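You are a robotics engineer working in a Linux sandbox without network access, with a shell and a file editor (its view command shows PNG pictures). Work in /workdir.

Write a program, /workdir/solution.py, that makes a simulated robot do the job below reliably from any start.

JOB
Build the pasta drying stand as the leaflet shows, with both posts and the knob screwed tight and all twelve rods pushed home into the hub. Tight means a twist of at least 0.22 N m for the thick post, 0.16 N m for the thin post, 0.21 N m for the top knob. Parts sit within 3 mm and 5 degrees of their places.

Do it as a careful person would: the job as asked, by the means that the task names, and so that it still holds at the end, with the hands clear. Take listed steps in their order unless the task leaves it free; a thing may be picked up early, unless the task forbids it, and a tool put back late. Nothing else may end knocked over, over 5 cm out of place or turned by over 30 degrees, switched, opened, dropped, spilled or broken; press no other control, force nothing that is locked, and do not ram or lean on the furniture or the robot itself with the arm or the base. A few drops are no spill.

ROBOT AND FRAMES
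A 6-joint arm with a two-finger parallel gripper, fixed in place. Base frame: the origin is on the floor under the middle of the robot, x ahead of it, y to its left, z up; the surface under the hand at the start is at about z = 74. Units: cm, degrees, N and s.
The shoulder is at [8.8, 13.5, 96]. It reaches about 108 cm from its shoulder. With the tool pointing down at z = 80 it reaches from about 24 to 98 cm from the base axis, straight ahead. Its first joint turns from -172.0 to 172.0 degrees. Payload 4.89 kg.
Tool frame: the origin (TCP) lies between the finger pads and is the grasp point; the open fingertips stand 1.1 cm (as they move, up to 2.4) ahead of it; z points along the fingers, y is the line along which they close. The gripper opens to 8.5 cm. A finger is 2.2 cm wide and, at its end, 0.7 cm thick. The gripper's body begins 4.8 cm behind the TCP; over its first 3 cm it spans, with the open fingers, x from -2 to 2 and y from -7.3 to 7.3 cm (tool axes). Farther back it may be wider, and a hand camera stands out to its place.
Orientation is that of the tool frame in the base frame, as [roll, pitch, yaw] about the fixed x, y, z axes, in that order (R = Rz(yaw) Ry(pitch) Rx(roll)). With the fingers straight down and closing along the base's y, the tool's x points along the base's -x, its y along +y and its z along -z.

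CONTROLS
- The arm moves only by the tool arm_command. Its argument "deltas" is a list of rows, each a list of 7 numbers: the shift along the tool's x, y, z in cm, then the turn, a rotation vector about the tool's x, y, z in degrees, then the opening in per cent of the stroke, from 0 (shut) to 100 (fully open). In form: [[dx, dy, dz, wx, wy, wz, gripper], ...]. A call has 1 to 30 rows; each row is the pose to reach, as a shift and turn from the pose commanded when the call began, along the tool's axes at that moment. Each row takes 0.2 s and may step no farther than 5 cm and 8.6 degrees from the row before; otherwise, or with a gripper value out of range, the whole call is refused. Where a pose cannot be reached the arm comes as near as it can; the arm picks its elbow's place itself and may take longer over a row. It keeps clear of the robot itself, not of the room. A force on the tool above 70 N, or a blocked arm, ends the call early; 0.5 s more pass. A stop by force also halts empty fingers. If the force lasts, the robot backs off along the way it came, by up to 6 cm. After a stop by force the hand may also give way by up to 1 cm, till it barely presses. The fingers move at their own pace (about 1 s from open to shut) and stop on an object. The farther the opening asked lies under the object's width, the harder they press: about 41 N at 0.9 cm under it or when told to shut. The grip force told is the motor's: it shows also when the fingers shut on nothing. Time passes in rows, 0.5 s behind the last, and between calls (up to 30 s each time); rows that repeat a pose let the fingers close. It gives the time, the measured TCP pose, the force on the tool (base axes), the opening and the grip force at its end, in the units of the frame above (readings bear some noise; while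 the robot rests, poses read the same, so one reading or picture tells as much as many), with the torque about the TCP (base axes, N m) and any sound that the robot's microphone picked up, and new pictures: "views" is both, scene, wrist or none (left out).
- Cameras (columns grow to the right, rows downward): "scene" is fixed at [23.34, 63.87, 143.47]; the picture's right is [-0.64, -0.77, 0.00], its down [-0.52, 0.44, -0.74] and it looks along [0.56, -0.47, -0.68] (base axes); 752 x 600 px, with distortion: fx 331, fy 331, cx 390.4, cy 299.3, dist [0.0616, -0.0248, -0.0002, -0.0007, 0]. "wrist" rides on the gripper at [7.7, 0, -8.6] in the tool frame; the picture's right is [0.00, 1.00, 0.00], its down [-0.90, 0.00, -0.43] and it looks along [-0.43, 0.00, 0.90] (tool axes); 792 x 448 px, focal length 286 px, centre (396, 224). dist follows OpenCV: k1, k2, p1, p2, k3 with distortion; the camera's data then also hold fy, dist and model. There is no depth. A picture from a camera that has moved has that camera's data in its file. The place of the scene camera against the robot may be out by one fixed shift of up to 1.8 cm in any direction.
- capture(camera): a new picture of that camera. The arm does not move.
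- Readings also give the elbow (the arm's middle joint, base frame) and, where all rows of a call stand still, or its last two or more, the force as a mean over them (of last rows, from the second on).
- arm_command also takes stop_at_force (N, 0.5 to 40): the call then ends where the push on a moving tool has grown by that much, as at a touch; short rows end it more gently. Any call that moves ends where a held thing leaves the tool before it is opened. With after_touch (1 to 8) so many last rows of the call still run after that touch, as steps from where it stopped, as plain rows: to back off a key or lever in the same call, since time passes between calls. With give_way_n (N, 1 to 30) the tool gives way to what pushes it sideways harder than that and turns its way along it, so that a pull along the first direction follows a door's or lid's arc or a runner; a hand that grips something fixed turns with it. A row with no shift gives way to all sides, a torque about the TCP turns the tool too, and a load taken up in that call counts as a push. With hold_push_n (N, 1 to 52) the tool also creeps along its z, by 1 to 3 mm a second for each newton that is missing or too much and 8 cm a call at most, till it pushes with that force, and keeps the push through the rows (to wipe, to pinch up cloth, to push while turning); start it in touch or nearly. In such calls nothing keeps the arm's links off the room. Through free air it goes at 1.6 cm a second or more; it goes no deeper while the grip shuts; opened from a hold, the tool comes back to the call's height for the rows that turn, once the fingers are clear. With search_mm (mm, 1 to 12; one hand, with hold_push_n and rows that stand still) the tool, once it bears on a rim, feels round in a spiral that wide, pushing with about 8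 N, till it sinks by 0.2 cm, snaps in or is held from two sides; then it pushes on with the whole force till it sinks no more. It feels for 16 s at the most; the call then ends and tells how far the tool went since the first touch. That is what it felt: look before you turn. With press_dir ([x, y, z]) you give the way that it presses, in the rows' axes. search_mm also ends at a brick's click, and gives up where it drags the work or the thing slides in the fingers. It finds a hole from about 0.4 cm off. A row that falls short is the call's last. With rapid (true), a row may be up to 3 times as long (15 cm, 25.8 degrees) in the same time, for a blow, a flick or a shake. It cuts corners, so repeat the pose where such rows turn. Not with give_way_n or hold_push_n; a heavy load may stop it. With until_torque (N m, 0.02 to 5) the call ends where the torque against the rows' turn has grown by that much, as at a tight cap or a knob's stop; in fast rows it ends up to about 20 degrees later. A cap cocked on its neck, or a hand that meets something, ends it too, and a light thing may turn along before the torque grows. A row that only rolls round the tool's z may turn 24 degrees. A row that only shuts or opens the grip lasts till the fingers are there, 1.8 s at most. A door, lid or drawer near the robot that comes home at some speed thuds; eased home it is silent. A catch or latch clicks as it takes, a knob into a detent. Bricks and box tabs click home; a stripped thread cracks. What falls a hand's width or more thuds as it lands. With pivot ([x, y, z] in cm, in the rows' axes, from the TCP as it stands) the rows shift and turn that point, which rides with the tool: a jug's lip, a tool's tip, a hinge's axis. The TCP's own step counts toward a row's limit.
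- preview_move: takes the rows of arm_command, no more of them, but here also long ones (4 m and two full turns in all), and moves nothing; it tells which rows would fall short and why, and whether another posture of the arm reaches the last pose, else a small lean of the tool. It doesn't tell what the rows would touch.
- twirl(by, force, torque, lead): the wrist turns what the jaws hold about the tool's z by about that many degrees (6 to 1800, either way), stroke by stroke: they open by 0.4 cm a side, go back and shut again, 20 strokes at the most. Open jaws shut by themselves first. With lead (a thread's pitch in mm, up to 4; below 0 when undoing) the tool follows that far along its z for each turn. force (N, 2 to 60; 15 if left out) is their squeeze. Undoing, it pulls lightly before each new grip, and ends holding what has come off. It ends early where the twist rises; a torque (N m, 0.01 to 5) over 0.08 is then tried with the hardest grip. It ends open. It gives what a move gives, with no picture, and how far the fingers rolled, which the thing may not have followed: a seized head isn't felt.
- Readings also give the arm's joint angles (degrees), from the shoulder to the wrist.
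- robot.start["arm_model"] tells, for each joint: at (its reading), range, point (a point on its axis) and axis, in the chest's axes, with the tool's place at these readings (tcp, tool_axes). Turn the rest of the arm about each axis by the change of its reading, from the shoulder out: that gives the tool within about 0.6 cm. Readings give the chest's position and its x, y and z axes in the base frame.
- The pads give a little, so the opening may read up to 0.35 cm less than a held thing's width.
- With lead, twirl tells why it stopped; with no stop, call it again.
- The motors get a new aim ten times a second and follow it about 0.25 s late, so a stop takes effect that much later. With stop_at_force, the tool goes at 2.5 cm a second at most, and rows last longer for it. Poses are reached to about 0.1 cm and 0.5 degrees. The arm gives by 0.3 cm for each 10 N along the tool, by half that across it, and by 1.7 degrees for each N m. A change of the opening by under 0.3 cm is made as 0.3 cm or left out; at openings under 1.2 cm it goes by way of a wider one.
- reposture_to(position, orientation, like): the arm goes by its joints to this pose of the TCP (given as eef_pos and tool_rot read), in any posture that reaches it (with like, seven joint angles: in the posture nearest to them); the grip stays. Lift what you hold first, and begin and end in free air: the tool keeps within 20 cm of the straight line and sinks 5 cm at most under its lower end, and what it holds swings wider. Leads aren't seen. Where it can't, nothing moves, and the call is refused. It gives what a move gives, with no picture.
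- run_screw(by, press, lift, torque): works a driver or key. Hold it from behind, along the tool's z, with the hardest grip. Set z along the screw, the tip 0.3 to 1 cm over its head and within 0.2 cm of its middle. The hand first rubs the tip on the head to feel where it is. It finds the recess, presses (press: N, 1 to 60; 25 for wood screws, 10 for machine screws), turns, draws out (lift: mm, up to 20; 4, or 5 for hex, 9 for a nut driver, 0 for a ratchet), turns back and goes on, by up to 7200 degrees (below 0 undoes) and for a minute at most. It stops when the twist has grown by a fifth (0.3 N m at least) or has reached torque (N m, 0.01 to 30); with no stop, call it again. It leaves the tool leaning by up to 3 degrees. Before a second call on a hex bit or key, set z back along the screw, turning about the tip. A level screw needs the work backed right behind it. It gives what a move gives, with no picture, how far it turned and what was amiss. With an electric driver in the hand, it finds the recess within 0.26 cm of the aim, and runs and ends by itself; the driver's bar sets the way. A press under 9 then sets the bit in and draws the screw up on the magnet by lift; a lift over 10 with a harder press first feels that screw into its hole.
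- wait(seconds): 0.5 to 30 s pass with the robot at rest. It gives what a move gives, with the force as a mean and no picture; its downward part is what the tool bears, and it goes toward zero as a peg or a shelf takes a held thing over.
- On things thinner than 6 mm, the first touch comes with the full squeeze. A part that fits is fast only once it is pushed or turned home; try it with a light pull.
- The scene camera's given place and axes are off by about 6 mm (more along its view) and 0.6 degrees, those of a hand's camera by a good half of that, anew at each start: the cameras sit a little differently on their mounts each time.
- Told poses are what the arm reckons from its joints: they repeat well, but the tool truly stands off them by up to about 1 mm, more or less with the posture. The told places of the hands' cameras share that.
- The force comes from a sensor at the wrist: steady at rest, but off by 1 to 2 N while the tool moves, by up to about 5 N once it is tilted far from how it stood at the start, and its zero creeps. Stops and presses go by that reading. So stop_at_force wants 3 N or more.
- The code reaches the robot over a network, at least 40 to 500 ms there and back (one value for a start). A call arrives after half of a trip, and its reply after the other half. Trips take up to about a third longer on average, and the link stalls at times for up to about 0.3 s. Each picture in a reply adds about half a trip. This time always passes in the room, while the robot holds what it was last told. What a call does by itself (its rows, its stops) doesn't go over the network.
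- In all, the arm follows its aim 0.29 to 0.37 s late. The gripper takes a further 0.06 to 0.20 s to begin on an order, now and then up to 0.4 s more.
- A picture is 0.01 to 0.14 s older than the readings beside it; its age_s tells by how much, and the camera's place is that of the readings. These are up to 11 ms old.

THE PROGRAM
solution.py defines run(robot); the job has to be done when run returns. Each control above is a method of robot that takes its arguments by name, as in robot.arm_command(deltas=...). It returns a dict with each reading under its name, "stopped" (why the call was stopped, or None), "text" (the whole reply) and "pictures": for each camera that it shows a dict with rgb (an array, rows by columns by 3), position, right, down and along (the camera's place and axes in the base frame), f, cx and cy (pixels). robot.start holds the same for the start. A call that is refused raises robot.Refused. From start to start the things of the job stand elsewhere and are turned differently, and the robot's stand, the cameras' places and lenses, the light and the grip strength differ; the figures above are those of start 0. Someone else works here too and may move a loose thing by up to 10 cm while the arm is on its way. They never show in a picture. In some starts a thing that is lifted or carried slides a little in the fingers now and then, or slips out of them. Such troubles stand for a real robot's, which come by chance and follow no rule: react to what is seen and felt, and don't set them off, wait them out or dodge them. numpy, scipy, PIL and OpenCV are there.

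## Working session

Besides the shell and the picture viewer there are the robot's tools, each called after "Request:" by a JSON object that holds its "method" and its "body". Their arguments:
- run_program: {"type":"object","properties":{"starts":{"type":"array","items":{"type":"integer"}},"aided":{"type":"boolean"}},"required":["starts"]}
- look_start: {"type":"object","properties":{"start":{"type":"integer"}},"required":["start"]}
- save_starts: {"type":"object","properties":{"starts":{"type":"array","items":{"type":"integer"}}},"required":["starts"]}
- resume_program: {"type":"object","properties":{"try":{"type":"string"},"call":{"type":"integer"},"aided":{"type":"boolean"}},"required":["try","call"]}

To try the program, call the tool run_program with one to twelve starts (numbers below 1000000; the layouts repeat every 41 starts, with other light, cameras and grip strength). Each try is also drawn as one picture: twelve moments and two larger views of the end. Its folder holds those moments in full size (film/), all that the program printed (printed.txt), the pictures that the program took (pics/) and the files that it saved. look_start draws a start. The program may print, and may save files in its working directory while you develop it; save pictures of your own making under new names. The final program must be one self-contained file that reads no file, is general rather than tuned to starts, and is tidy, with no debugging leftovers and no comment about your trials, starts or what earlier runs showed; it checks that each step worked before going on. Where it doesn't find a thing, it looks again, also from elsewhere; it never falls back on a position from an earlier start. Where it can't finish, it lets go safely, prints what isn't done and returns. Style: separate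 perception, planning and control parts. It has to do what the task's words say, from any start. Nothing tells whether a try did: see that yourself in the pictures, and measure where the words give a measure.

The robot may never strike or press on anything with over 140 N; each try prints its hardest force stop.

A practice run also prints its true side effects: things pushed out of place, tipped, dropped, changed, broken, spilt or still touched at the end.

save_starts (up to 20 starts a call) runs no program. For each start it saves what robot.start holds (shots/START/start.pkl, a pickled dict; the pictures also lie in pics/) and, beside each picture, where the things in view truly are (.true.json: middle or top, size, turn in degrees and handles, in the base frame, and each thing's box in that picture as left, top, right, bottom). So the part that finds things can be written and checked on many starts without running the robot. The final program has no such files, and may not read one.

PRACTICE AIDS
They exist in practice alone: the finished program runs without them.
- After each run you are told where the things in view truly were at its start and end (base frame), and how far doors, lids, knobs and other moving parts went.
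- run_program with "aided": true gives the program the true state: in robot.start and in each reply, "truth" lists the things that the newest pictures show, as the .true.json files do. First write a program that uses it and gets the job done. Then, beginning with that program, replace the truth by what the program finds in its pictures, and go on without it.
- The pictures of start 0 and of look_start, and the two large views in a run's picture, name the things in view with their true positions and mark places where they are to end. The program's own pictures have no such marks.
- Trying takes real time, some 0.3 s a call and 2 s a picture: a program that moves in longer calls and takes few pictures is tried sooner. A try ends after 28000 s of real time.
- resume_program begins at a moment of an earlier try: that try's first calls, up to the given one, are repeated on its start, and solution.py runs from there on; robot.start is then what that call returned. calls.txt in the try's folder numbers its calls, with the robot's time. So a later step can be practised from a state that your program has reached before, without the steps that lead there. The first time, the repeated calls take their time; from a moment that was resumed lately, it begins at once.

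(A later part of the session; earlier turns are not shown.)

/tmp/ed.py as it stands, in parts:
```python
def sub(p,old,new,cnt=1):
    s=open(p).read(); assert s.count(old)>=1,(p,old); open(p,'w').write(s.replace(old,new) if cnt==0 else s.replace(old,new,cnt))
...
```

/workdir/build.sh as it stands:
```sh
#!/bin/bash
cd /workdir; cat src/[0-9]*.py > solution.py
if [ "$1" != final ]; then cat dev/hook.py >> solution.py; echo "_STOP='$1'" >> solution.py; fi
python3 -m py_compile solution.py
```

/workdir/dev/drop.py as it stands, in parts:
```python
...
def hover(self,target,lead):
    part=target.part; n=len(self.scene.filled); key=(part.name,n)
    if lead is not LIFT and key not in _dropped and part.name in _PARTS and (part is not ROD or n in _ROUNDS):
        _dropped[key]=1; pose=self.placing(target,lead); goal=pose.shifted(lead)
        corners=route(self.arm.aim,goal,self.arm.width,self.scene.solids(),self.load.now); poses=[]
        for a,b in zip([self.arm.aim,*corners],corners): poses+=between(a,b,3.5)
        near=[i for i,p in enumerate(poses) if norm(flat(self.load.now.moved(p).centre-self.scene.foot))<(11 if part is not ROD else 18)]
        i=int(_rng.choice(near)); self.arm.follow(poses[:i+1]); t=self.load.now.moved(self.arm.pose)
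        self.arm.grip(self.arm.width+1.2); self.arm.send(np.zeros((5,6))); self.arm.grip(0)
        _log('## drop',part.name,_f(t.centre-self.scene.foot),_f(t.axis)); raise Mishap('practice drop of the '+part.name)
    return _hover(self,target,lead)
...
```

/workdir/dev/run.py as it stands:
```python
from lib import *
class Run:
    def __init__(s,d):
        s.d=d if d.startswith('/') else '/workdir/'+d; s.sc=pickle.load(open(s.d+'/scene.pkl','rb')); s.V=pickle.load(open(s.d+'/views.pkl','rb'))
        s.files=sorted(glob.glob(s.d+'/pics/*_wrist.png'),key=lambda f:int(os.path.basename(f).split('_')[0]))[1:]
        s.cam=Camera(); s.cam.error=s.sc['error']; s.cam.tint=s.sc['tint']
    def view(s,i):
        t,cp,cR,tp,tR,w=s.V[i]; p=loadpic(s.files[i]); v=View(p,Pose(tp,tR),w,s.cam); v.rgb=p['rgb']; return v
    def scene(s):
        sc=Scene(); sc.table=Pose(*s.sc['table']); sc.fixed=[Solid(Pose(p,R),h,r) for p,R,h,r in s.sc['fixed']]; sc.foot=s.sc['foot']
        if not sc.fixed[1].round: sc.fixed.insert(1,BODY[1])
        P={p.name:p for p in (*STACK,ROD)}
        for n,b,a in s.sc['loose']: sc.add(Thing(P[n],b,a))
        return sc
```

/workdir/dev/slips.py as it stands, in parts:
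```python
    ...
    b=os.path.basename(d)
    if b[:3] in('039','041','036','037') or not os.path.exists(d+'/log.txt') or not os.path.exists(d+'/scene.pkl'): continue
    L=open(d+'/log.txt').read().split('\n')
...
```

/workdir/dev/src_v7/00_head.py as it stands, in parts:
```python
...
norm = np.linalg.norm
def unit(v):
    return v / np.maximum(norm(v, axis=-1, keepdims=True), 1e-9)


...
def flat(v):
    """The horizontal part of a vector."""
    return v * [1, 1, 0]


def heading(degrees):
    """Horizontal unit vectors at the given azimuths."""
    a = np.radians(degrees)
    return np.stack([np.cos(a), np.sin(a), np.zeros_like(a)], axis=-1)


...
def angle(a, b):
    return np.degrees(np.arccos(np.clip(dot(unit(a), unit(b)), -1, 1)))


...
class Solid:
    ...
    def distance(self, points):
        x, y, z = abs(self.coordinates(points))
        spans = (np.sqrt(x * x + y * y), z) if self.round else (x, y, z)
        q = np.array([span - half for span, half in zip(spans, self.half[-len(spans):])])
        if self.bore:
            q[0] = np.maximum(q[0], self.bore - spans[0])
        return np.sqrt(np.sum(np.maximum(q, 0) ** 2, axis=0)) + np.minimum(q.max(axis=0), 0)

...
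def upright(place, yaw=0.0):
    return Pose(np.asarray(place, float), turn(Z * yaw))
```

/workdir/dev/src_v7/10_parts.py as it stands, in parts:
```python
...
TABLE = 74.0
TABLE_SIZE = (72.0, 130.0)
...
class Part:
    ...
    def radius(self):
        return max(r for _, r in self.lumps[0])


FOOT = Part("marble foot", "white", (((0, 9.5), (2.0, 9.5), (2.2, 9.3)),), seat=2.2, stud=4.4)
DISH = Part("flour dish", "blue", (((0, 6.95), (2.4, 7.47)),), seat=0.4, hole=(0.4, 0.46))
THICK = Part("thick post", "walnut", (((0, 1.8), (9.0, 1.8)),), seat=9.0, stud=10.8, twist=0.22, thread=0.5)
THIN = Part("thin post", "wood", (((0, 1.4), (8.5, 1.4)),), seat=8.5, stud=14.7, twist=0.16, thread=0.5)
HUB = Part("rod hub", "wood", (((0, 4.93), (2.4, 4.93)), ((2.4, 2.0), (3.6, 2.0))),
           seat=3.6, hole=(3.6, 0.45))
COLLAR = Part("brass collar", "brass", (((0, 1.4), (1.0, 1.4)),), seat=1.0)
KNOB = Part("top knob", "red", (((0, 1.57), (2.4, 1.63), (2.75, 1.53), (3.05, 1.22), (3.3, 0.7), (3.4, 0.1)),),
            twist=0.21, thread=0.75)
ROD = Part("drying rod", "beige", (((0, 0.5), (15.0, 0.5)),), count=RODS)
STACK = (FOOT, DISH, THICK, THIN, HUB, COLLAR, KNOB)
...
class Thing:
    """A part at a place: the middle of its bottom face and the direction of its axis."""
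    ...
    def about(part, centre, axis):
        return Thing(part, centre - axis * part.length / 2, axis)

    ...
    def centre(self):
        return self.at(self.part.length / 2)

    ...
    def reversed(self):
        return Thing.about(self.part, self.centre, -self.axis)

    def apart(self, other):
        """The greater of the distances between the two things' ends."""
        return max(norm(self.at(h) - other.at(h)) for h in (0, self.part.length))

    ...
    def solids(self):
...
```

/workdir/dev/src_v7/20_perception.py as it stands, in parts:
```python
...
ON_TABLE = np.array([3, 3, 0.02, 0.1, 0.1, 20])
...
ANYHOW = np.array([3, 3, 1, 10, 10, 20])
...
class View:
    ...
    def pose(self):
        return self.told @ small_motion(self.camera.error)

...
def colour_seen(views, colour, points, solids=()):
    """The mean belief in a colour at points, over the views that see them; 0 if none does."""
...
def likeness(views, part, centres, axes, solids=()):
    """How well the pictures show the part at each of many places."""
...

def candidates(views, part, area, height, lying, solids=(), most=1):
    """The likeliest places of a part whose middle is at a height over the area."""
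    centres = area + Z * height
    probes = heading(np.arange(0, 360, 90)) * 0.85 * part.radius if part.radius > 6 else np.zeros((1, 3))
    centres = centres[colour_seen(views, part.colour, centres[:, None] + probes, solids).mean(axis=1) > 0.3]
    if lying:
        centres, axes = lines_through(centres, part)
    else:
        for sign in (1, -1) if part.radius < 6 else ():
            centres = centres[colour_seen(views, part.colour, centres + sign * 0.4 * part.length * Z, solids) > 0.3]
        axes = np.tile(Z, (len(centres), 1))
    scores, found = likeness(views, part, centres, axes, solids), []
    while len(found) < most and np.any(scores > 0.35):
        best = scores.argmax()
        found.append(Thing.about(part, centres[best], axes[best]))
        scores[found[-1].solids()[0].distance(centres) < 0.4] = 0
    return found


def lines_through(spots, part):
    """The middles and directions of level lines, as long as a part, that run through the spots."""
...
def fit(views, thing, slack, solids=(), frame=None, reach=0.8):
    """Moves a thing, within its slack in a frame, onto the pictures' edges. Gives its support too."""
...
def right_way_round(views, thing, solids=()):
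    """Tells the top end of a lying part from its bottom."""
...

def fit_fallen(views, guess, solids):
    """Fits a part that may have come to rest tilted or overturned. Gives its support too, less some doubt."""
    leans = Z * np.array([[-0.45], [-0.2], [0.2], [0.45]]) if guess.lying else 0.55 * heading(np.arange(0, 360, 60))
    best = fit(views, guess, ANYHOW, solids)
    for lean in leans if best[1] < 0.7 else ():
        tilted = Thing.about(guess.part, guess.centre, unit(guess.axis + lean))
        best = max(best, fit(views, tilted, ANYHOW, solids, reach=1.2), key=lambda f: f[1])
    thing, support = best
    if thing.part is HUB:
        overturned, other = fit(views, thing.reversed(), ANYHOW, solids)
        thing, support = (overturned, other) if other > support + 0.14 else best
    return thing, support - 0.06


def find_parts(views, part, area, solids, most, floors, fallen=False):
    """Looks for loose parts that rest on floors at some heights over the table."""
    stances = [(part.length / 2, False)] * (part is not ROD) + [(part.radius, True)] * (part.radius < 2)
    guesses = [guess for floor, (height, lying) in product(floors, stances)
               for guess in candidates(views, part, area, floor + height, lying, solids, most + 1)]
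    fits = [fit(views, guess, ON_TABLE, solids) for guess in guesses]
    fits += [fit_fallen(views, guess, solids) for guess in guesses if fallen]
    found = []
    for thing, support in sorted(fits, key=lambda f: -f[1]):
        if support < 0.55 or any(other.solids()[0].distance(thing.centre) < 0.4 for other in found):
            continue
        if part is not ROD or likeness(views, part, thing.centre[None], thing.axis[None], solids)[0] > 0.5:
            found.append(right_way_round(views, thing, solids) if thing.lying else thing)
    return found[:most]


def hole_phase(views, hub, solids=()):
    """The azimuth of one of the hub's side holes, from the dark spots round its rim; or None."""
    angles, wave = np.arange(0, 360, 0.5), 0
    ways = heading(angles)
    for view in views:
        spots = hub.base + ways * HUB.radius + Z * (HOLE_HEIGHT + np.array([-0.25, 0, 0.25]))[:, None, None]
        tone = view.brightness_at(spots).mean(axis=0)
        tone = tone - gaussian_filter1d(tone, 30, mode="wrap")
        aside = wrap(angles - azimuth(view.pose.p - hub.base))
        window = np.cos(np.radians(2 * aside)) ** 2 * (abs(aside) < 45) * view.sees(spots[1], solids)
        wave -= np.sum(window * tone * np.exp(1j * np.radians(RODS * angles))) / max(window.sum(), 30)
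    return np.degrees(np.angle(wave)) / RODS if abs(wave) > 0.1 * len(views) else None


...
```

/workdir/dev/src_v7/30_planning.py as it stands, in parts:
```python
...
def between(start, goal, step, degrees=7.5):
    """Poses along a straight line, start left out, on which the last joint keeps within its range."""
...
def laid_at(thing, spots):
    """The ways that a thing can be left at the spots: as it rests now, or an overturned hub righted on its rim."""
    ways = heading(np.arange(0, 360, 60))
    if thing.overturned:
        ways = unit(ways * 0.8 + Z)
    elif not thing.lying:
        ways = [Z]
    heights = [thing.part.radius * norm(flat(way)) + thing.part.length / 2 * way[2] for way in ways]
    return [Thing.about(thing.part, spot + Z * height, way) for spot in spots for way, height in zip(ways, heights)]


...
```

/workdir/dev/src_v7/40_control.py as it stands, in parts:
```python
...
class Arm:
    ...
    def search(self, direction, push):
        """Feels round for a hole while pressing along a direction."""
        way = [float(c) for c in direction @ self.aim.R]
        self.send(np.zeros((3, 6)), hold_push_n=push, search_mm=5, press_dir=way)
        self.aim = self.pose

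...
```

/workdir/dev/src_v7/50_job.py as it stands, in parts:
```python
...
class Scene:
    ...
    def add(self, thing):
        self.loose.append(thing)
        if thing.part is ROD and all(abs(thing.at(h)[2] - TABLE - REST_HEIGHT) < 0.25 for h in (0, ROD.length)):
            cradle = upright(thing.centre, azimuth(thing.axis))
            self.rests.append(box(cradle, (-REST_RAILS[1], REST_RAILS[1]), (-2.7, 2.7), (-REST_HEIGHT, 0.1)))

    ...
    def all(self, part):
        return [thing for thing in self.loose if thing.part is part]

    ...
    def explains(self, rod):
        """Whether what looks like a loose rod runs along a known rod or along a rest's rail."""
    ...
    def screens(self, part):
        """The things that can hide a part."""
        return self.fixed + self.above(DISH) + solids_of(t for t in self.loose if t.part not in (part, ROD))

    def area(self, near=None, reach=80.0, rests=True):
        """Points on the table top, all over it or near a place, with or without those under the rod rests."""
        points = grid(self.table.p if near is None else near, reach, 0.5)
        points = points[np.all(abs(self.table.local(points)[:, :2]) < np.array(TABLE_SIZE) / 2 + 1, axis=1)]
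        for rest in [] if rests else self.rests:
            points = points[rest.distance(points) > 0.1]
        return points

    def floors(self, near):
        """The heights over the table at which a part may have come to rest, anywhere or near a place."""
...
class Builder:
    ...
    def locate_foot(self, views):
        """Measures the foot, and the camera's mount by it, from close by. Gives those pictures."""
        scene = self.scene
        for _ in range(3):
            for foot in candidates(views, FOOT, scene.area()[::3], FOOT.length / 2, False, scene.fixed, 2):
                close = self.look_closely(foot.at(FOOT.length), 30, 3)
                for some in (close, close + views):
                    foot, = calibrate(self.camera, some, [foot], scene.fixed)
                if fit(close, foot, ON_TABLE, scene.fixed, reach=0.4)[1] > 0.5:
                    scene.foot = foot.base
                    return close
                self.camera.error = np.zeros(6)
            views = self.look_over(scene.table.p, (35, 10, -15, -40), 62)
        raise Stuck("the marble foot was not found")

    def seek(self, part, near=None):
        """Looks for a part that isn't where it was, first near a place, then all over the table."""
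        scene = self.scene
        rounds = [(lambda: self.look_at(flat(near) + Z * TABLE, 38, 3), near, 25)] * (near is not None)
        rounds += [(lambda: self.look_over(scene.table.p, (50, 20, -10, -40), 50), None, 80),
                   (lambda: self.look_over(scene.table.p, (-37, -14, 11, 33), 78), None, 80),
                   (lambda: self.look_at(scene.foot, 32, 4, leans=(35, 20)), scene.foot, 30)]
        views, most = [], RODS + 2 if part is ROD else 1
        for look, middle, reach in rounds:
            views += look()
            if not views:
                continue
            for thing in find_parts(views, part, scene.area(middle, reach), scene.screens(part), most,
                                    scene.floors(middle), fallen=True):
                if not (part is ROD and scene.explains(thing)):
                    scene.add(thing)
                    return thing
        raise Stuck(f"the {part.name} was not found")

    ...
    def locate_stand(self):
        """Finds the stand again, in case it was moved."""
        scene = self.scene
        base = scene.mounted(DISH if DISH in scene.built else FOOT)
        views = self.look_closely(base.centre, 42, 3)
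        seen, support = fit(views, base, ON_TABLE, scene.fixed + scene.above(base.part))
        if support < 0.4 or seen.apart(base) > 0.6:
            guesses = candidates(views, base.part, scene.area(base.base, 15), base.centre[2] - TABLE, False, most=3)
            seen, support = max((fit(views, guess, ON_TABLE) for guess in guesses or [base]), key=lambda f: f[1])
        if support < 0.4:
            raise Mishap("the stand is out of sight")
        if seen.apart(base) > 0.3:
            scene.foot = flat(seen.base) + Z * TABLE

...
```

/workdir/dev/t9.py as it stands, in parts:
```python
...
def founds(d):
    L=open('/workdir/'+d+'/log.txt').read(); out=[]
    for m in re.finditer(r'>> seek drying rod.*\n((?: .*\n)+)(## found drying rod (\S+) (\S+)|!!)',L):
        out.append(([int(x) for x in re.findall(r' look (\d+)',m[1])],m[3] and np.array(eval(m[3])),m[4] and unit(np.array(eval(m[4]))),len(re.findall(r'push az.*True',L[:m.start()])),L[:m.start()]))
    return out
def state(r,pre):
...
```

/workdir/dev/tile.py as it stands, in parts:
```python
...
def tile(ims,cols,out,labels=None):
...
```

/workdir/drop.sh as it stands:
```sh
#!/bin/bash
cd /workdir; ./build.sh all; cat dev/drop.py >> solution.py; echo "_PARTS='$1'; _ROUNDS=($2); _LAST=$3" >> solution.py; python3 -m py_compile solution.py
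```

View /tmp/a.png

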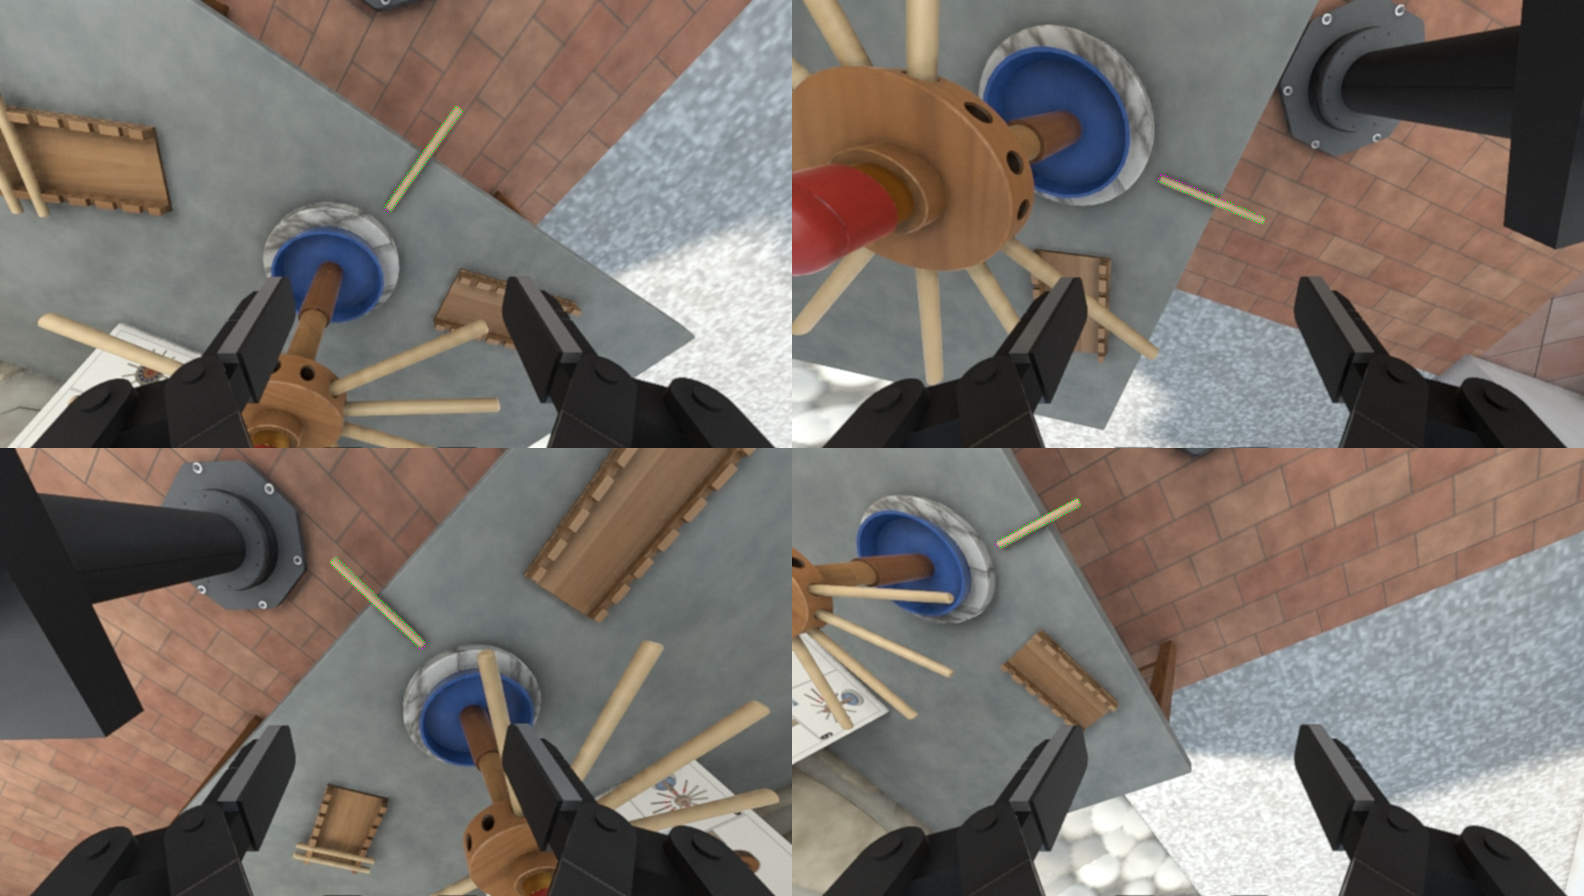

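```bash
cd /workdir && PYTHONPATH=dev python3 - <<'E'
from ed import *
P='src/10_parts.py'; J='src/50_job.py'; V='src/20_perception.py'; L='src/30_planning.py'
sub(P,'''        return max(r for _, r in self.lumps[0])

''','''        return max(r for _, r in self.lumps[0])

    def rise(self, axis):
        """How high the main body's middle is over its lowest point, with the axis in a given direction."""
        return self.radius * norm(flat(axis)) + self.length / 2 * abs(axis[2])

''')
sub(L,'''    heights = [thing.part.radius * norm(flat(way)) + thing.part.length / 2 * way[2] for way in ways]
    return [Thing.about(thing.part, spot + Z * height, way) for spot in spots for way, height in zip(ways, heights)]
''','''    return [Thing.about(thing.part, spot + Z * thing.part.rise(way), way) for spot, way in product(spots, ways)]
''')
between(V,"def candidates(","    scores, found = likeness",'''def candidates(views, part, area, floor=0.0, tilt=0, solids=(), most=1):
    """The likeliest places of a part that rests at a height over the area, its axis tilted so far from upright."""
    ways = heading(np.arange(0, 360, 30 if tilt else 360)) * np.sin(np.radians(tilt)) + Z * np.cos(np.radians(tilt))
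    centres = area + Z * (floor + part.rise(ways[0]))
    probes = heading(np.arange(0, 360, 90)) * 0.85 * part.radius if part.radius > 6 else np.zeros((1, 3))
    centres = centres[colour_seen(views, part.colour, centres[:, None] + probes, solids).mean(axis=1) > 0.3]
    if tilt == 90:
        centres, axes = lines_through(centres, part)
    else:
        centres, axes = np.repeat(centres, len(ways), axis=0), np.tile(ways, (len(centres), 1))
        for share in (0.4, -0.4) if part.radius < 6 else ():
            keep = colour_seen(views, part.colour, centres + share * part.length * axes, solids) > 0.3
            centres, axes = centres[keep], axes[keep]
''')
between(V,"def fit_fallen(","def hole_phase(",'''def fit_fallen(views, guess, solids):
    """Fits a part that may have come to rest tilted or overturned.

    Gives its support too, less some doubt: more for a small part, whose tilt hardly shows.
    """
    leans = Z * np.array([[-0.45], [-0.2], [0.2], [0.45]]) if guess.lying else 0.55 * heading(np.arange(0, 360, 60))
    best = fit(views, guess, ANYHOW, solids)
    for lean in leans if best[1] < 0.7 else ():
        tilted = Thing.about(guess.part, guess.centre, unit(guess.axis + lean))
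        best = max(best, fit(views, tilted, ANYHOW, solids, reach=1.2), key=lambda f: f[1])
    thing, support = best
    if thing.part is HUB:
        overturned, other = fit(views, thing.reversed(), ANYHOW, solids)
        thing, support = (overturned, other) if other > support + 0.14 else best
    return thing, support - (0.25 if thing.part in (COLLAR, KNOB) else 0.06)


def credible(views, thing, solids):
    """Whether a fitted thing clears the table and, if it is as thin as a rod, stands out by its colour too."""
    if thing.centre[2] - thing.part.rise(thing.axis) < TABLE - 0.3:
        return False
    return thing.part is not ROD or likeness(views, ROD, thing.centre[None], thing.axis[None], solids)[0] > 0.5


def find_parts(views, part, area, solids, most, floors, fallen=False):
    """Looks for loose parts that rest on floors at some heights over the table."""
    tilts = [0] * (part is not ROD) + [90] * (part.radius < 2) + [20, 45] * (fallen and part in (THICK, THIN))
    guesses = [guess for floor, tilt in product(floors, tilts)
               for guess in candidates(views, part, area, floor, tilt, solids, most + 1)]
    fits = [fit(views, guess, ON_TABLE, solids) for guess in guesses if guess.lying or guess.axis[2] > 0.99]
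    fits += [fit_fallen(views, guess, solids) for guess in guesses if fallen]
    found = []
    for thing, support in sorted(fits, key=lambda f: -f[1]):
        new = all(other.solids()[0].distance(thing.centre) > 0.4 for other in found)
        if support > 0.55 and new and credible(views, thing, solids):
            found.append(right_way_round(views, thing, solids) if thing.lying else thing)
    return found[:most]


''')
sub(J,"candidates(views, FOOT, scene.area()[::3], FOOT.length / 2, False, scene.fixed, 2)","candidates(views, FOOT, scene.area()[::3], solids=scene.fixed, most=2)")
sub(J,"scene.area(base.base, 15), base.centre[2] - TABLE, False, most=3)","scene.area(base.base, 15), base.base[2] - TABLE, most=3)")
sub(J,'''    def area(self, near=None, reach=80.0, rests=True):''','''    def area(self, near=None, reach=80.0, rests=True, overhang=1.0):''')
sub(J,"np.array(TABLE_SIZE) / 2 + 1, axis=1)]","np.array(TABLE_SIZE) / 2 + overhang, axis=1)]")
sub(J,'''            for thing in find_parts(views, part, scene.area(middle, reach), scene.screens(part), most,
                                    scene.floors(middle), fallen=True):''','''            area = scene.area(middle, reach, overhang=part.length / 2 + 1)
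            for thing in find_parts(views, part, area, scene.screens(part), most, scene.floors(middle), fallen=True):''')
E
grep -n "candidates(" src/* | cut -c1-150
cat > dev/t12.py <<'E'
"""replay recorded seeks of stack parts"""
from run import *
import re
P={p.name:p for p in (*STACK,ROD)}
def seeks(d):
    L=open(d+'/log.txt').read()
    if '\ncal' not in L: return
    for m in re.finditer(r'>> seek (\w+ \w+).*\n((?: .*\n)+)',L):
        if m[1]=='drying rod' or m.start()<L.index('\ncal'): continue
        pre=L[:m.start()]; post=L[m.end():]
        built=[p for p in STACK if p is FOOT or any(float(s)>.45 for s in re.findall(r'seat %s \S+ sup (\S+)'%p.name,pre))]
        built=[p for p in built if STACK.index(p)<STACK.index(P[m[1]])]
        ids=[int(x) for x in re.findall(r' look (\d+)',m[2])]
        nx=re.search(r'loose resight %s (\S+) .* sup (\S+)'%m[1],post)
        f=re.match(r'## found \w+ \w+ (\S+) (\S+)',post)
        yield P[m[1]],built,ids,nx and np.array(eval(nx[1])),f and np.array(eval(f[2]))
for d in sys.argv[1:]:
  S=list(seeks(d))
  if not S: continue
  r=Run(d)
  for part,built,ids,c,ax in S:
    if not ids: continue
    sc=r.scene(); sc.built=built; sc.tight=set(built); sc.loose=[t for t in sc.loose if t.part is ROD]; t0=time.time()
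    vs=[r.view(i) for i in ids[:3]]; near=vs[0].pose.p+vs[0].pose.R[:,2]*(vs[0].pose.p[2]-TABLE)/-vs[0].pose.R[2,2] if c is None else c
    f=find_parts(vs,part,sc.area(near,25,overhang=part.length/2+1),sc.screens(part),1,sc.floors(near),True)
    tl=lambda a:'%.0f'%angle(a,Z)
    s='none' if not f else 'z%.2f tilt %s d %.2f'%(f[0].centre[2]-TABLE,tl(f[0].axis),-1 if c is None else norm(f[0].centre-c))
    print(os.path.basename(d),ids[0],len(ids),part.name,s,'was',None if ax is None else tl(ax),'%.0fs'%(time.time()-t0),flush=True)
E
cd dev; (timeout 570 python3 t12.py /workdir/runs/043* /workdir/runs/042* /workdir/runs/041* /workdir/runs/040* /workdir/runs/038* > /tmp/a1.txt 2>&1 & timeout 570 python3 t12.py /workdir/runs/039* /workdir/runs/035* /workdir/runs/034* /workdir/runs/033* > /tmp/a2.txt 2>&1; wait); cat /tmp/a1.txt /tmp/a2.txt | sed 's/_start/ /'
```

```text
src/20_perception.py:180:def candidates(views, part, area, floor=0.0, tilt=0, solids=(), most=1):
src/20_perception.py:448:               for guess in candidates(views, part, area, floor, tilt, solids, most + 1)]
src/50_job.py:252:            for foot in candidates(views, FOOT, scene.area()[::3], solids=scene.fixed, most=2):
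src/50_job.py:299:            guesses = candidates(views, base.part, scene.area(base.base, 15), base.base[2] - TABLE, most=3)
043 10 32 15 thin post z8.10 tilt 20 d -1.00 was None 1s
043 14 28 3 thick post z1.79 tilt 90 d 0.08 was 90 7s
043 14 47 3 rod hub z4.73 tilt 50 d 0.07 was 50 2s
043 14 61 3 brass collar z0.50 tilt 0 d 0.31 was 31 1s
043 14 67 3 brass collar z0.50 tilt 0 d 0.40 was 55 1s
043 14 72 3 brass collar z0.50 tilt 0 d 0.86 was 54 1s
043 23 18 3 flour dish z5.39 tilt 17 d 0.02 was 17 1s
043 23 32 3 thick post z1.80 tilt 90 d 0.04 was 90 7s
043 23 56 3 rod hub z2.78 tilt 160 d 0.53 was 159 3s
043 23 60 3 rod hub z2.63 tilt 16 d 0.07 was 17 2s
043 23 67 3 rod hub z1.21 tilt 0 d 0.03 was 0 1s
043 23 73 3 rod hub z1.20 tilt 0 d 0.03 was 0 1s
043 23 87 3 brass collar z0.50 tilt 0 d 0.23 was 32 2s
043 23 102 3 top knob z1.70 tilt 0 d 0.07 was 0 1s
043 29 25 3 thick post z1.80 tilt 90 d 0.08 was 90 4s
043 3 32 3 thin post z1.40 tilt 90 d 0.05 was 90 6s
043 3 46 3 rod hub z2.76 tilt 18 d 0.07 was 18 1s
043 3 60 3 brass collar z0.50 tilt 0 d 0.18 was 3 2s
043 3 74 15 top knob none was None 0s
043 34 18 3 flour dish z4.06 tilt 14 d 0.05 was 14 1s
043 34 32 3 thick post z1.80 tilt 90 d 0.12 was 90 6s
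043 34 45 3 thin post z4.25 tilt 0 d 0.05 was 0 3s
043 34 58 3 rod hub z2.59 tilt 15 d 0.03 was 15 3s
043 34 72 3 brass collar z0.50 tilt 0 d 0.42 was 32 1s
043 34 78 3 brass collar z0.50 tilt 0 d 0.18 was 6 1s
042 104 15 1 flour dish z1.21 tilt 0 d 0.05 was None 0s
042 93 22 3 thick post z1.80 tilt 90 d 0.03 was None 6s
042 93 43 3 rod hub z1.20 tilt 0 d 0.01 was None 1s
042 93 49 3 rod hub z1.20 tilt 0 d 0.04 was None 1s
042 95 15 3 flour dish z1.22 tilt 0 d 0.03 was None 1s
042 96 16 1 flour dish z1.20 tilt 0 d 0.03 was None 0s
042 99 16 3 flour dish z1.22 tilt 0 d 0.03 was None 1s
042 99 37 3 thin post z4.25 tilt 0 d 0.03 was None 3s
041 10 36 3 rod hub z1.21 tilt 0 d 0.02 was 0 1s
041 23 22 3 thick post z1.80 tilt 90 d 0.03 was 90 4s
041 23 28 3 thick post z2.90 tilt 72 d 0.09 was 72 4s
041 29 36 3 rod hub z7.18 tilt 137 d 0.02 was 137 4s
041 29 43 3 rod hub z1.21 tilt 0 d 0.03 was 0 1s
041 31 22 3 thick post z1.79 tilt 90 d 0.02 was 90 10s
041 34 33 3 rod hub z1.21 tilt 0 d 0.06 was 0 1s
041 34 41 3 rod hub z3.79 tilt 149 d 0.80 was 149 4s
041 34 49 3 rod hub z1.21 tilt 0 d 0.05 was 0 3s
040 46 15 1 flour dish z1.20 tilt 0 d 0.03 was None 0s
040 55 16 3 flour dish z1.22 tilt 0 d 0.01 was None 1s
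040 67 21 3 thick post z1.80 tilt 90 d 0.02 was None 5s
040 68 34 3 rod hub z1.21 tilt 0 d 0.03 was None 1s
040 68 46 3 brass collar z0.50 tilt 0 d 0.04 was None 1s
038 42 33 3 rod hub z1.21 tilt 0 d 0.03 was None 1s
038 42 39 3 rod hub z1.20 tilt 0 d 0.03 was None 1s
038 49 22 3 top knob z1.63 tilt 90 d 0.10 was None 2s
038 49 40 3 rod hub z1.21 tilt 0 d 0.06 was None 1s
038 61 25 3 brass collar z0.50 tilt 0 d 0.08 was None 1s
038 61 33 3 thick post z4.50 tilt 0 d 0.06 was None 9s
038 61 45 3 thin post z4.25 tilt 0 d 0.06 was None 3s
038 73 15 1 flour dish z1.20 tilt 0 d 0.02 was None 0s
039 10 18 3 flour dish z5.05 tilt 14 d 0.01 was 14 1s
039 10 32 3 thick post z1.80 tilt 90 d 0.13 was 90 5s
039 10 51 3 rod hub z2.51 tilt 178 d 0.05 was 3 2s
039 10 57 3 rod hub z2.44 tilt 179 d 0.07 was 2 2s
039 10 63 3 rod hub z2.45 tilt 179 d 0.08 was 2 2s
039 10 69 3 rod hub z2.44 tilt 179 d 0.05 was 2 2s
039 10 75 3 rod hub z2.46 tilt 179 d 0.06 was 2 2s
039 12 25 14 thick post none was None 5s
039 14 15 1 flour dish z1.20 tilt 0 d 0.07 was 0 0s
039 14 21 3 flour dish z4.27 tilt 14 d 0.06 was 14 1s
039 14 48 3 thin post z1.40 tilt 90 d 0.05 was 90 4s
039 14 60 3 rod hub z2.47 tilt 179 d 0.31 was 0 2s
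039 14 65 3 rod hub z2.45 tilt 179 d 0.07 was 2 2s
039 14 71 3 rod hub z2.44 tilt 178 d 0.06 was 2 2s
039 14 77 3 rod hub z2.45 tilt 178 d 0.09 was 2 2s
039 14 83 3 rod hub z2.43 tilt 178 d 0.07 was 3 2s
039 14 88 3 rod hub z2.45 tilt 179 d -1.00 was 2 2s
039 18 32 3 thin post z1.40 tilt 90 d 0.02 was 90 3s
039 18 47 3 rod hub z2.44 tilt 179 d 0.04 was 1 2s
039 18 53 3 rod hub z2.44 tilt 179 d 0.06 was 1 2s
039 18 59 3 rod hub z2.39 tilt 179 d 0.03 was 2 2s
039 18 65 3 rod hub z2.41 tilt 179 d 0.06 was 1 2s
039 18 71 3 rod hub z2.41 tilt 179 d 0.05 was 1 2s
039 23 18 3 flour dish z4.61 tilt 13 d 0.02 was 13 1s
039 23 32 3 thick post z1.80 tilt 90 d 0.11 was 90 5s
039 23 44 3 thin post z4.25 tilt 0 d 0.01 was 0 1s
039 23 73 3 top knob z1.63 tilt 90 d 0.05 was 90 2s
039 5 18 3 flour dish z5.36 tilt 17 d 0.01 was 17 1s
039 5 32 3 thick post z5.34 tilt 77 d 0.04 was 77 6s
039 5 46 3 thin post z4.37 tilt 114 d 0.04 was 113 4s
039 5 65 3 rod hub z1.21 tilt 0 d 0.02 was 0 1s
039 5 79 3 brass collar z1.00 tilt 10 d -1.00 was 10 2s
039 7 18 3 flour dish z5.51 tilt 17 d 0.03 was 17 1s
039 7 39 3 thin post z5.12 tilt 119 d 0.04 was 118 5s
039 7 54 15 rod hub z4.36 tilt 43 d -1.00 was None 3s
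039 9 18 3 flour dish z5.46 tilt 17 d 0.04 was 17 1s
039 9 44 3 rod hub z1.21 tilt 0 d 0.03 was 0 1s
039 9 52 15 rod hub none was None 2s
035 22 18 3 flour dish z1.22 tilt 0 d 0.05 was None 1s
035 22 54 3 brass collar z0.50 tilt 0 d 0.05 was None 1s
035 39 15 3 flour dish z1.21 tilt 0 d 0.04 was None 1s
035 8 21 1 top knob z1.70 tilt 0 d 0.03 was None 0s
034 11 27 3 thick post z1.80 tilt 90 d 0.03 was None 5s
034 11 33 3 thick post z1.80 tilt 90 d 0.02 was None 5s
034 39 40 3 rod hub z1.21 tilt 0 d 0.03 was None 1s
033 11 16 3 flour dish z1.22 tilt 0 d 0.02 was None 1s
033 11 43 3 rod hub z1.21 tilt 0 d 0.02 was None 1s
033 13 15 3 flour dish z1.22 tilt 0 d 0.04 was None 1s
033 16 28 3 thin post z4.25 tilt 0 d 0.03 was None 4s
033 17 31 3 thin post z4.25 tilt 0 d 0.01 was None 3s
033 30 18 1 flour dish z1.20 tilt 0 d -1.00 was None 0s
033 39 27 3 thick post z1.79 tilt 90 d 0.03 was None 7s
```

```bash
cd /workdir/dev && cat > t13.py <<'E'
from run import *
for d in sys.argv[1:]:
    r=Run(d); ref=r.scene(); L=open(r.d+'/log.txt').read(); n=L[:L.index('\ncal')].count(' look')
    vs=[r.view(i) for i in range(n)]; sc=r.scene(); sc.loose=[]; sc.rests=[]
    f=candidates(vs[:n-3],FOOT,sc.area()[::3],solids=sc.fixed,most=2)
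    for part in (ROD,*STACK[1:]):
        for t in find_parts(vs,part,sc.area(rests=False),sc.screens(part),part.count,sc.floors(None) if part is ROD else [0]): sc.add(t)
    e=max(min(min(t.apart(o),t.apart(o.reversed()) if t.part is ROD else 9) for o in ref.all(t.part)) for t in sc.loose)
    print(os.path.basename(d)[9:],len(sc.loose),len(sc.rests),'%.2f %.1f'%(e,norm(f[0].base-sc.foot)),end='; ',flush=True)
E
(timeout 570 python3 t13.py /workdir/runs/035* /workdir/runs/038* > /tmp/a1.txt 2>&1 & timeout 570 python3 t13.py /workdir/runs/040* /workdir/runs/042* > /tmp/a2.txt 2>&1; wait); cat /tmp/a1.txt /tmp/a2.txt; python3 - <<'E'
from t9 import *
r=Run('runs/043_start23'); 
L=open(r.d+'/log.txt').read(); pre=L[:L.index(' look 184')]
sc=state(r,pre); vs=[r.view(i) for i in range(184,187)]; near=sc.foot+np.array([-10.9,12.4,0])
for t in find_parts(vs,ROD,sc.area(near,25,overhang=8.5),sc.screens(ROD),14,sc.floors(near),True): print(t.centre,t.axis,sc.explains(t))
E
```

```text
15 18 12 0.00 0.6; 17 18 12 0.00 0.9; 2 18 12 0.00 0.1; 20 18 12 0.00 0.9; 22 18 12 0.00 0.6; 25 18 12 0.00 0.2; 28 18 12 0.00 0.6; 35 18 12 0.00 0.1; 37 18 12 0.00 0.1; 38 18 12 0.00 0.5; 39 18 12 0.00 0.6; 8 18 12 0.00 0.8; 41 18 12 0.00 0.2; 42 18 12 0.00 0.4; 43 18 12 0.00 0.3; 44 18 12 0.00 0.4; 45 18 12 0.00 0.8; 47 18 12 0.00 0.1; 49 18 12 0.00 0.4; 60 18 12 0.00 0.2; 61 18 12 0.00 0.5; 62 18 12 0.00 0.5; 71 18 12 0.00 0.5; 73 18 12 0.00 0.6; 114 18 12 0.00 0.8; 46 18 12 0.00 0.2; 48 18 12 0.00 0.2; 50 18 12 0.00 0.1; 51 18 12 0.00 0.3; 53 18 12 0.00 0.6; 55 18 12 0.00 0.5; 59 18 12 0.00 0.4; 64 18 12 0.00 0.7; 65 18 12 0.00 0.6; 67 18 12 0.00 0.6; 68 18 12 0.00 0.6; 102 18 12 0.00 0.7; 104 18 12 0.00 0.3; 110 18 12 0.00 0.5; 112 18 12 0.00 0.5; 80 18 12 0.00 0.2; 84 18 12 0.00 0.4; 87 18 12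 0.00 0.7; 93 18 12 0.00 0.7; 95 18 12 0.00 0.7; 96 18 12 0.00 0.3; 98 18 12 0.00 0.4; 99 18 12 0.00 0.9; [52.66 -6.38 74.51] [-0.7   0.71  0.  ] False
```

```bash
cd /workdir && sed -i 's/<(11 if part is not ROD else 18)/<(15 if part is not ROD else 18)/' dev/drop.py && ./drop.sh "flour dish thick post thin post rod hub brass collar top knob" "" 0 && tail -1 solution.py
```

```text
_PARTS='flour dish thick post thin post rod hub brass collar top knob'; _ROUNDS=(); _LAST=0
```

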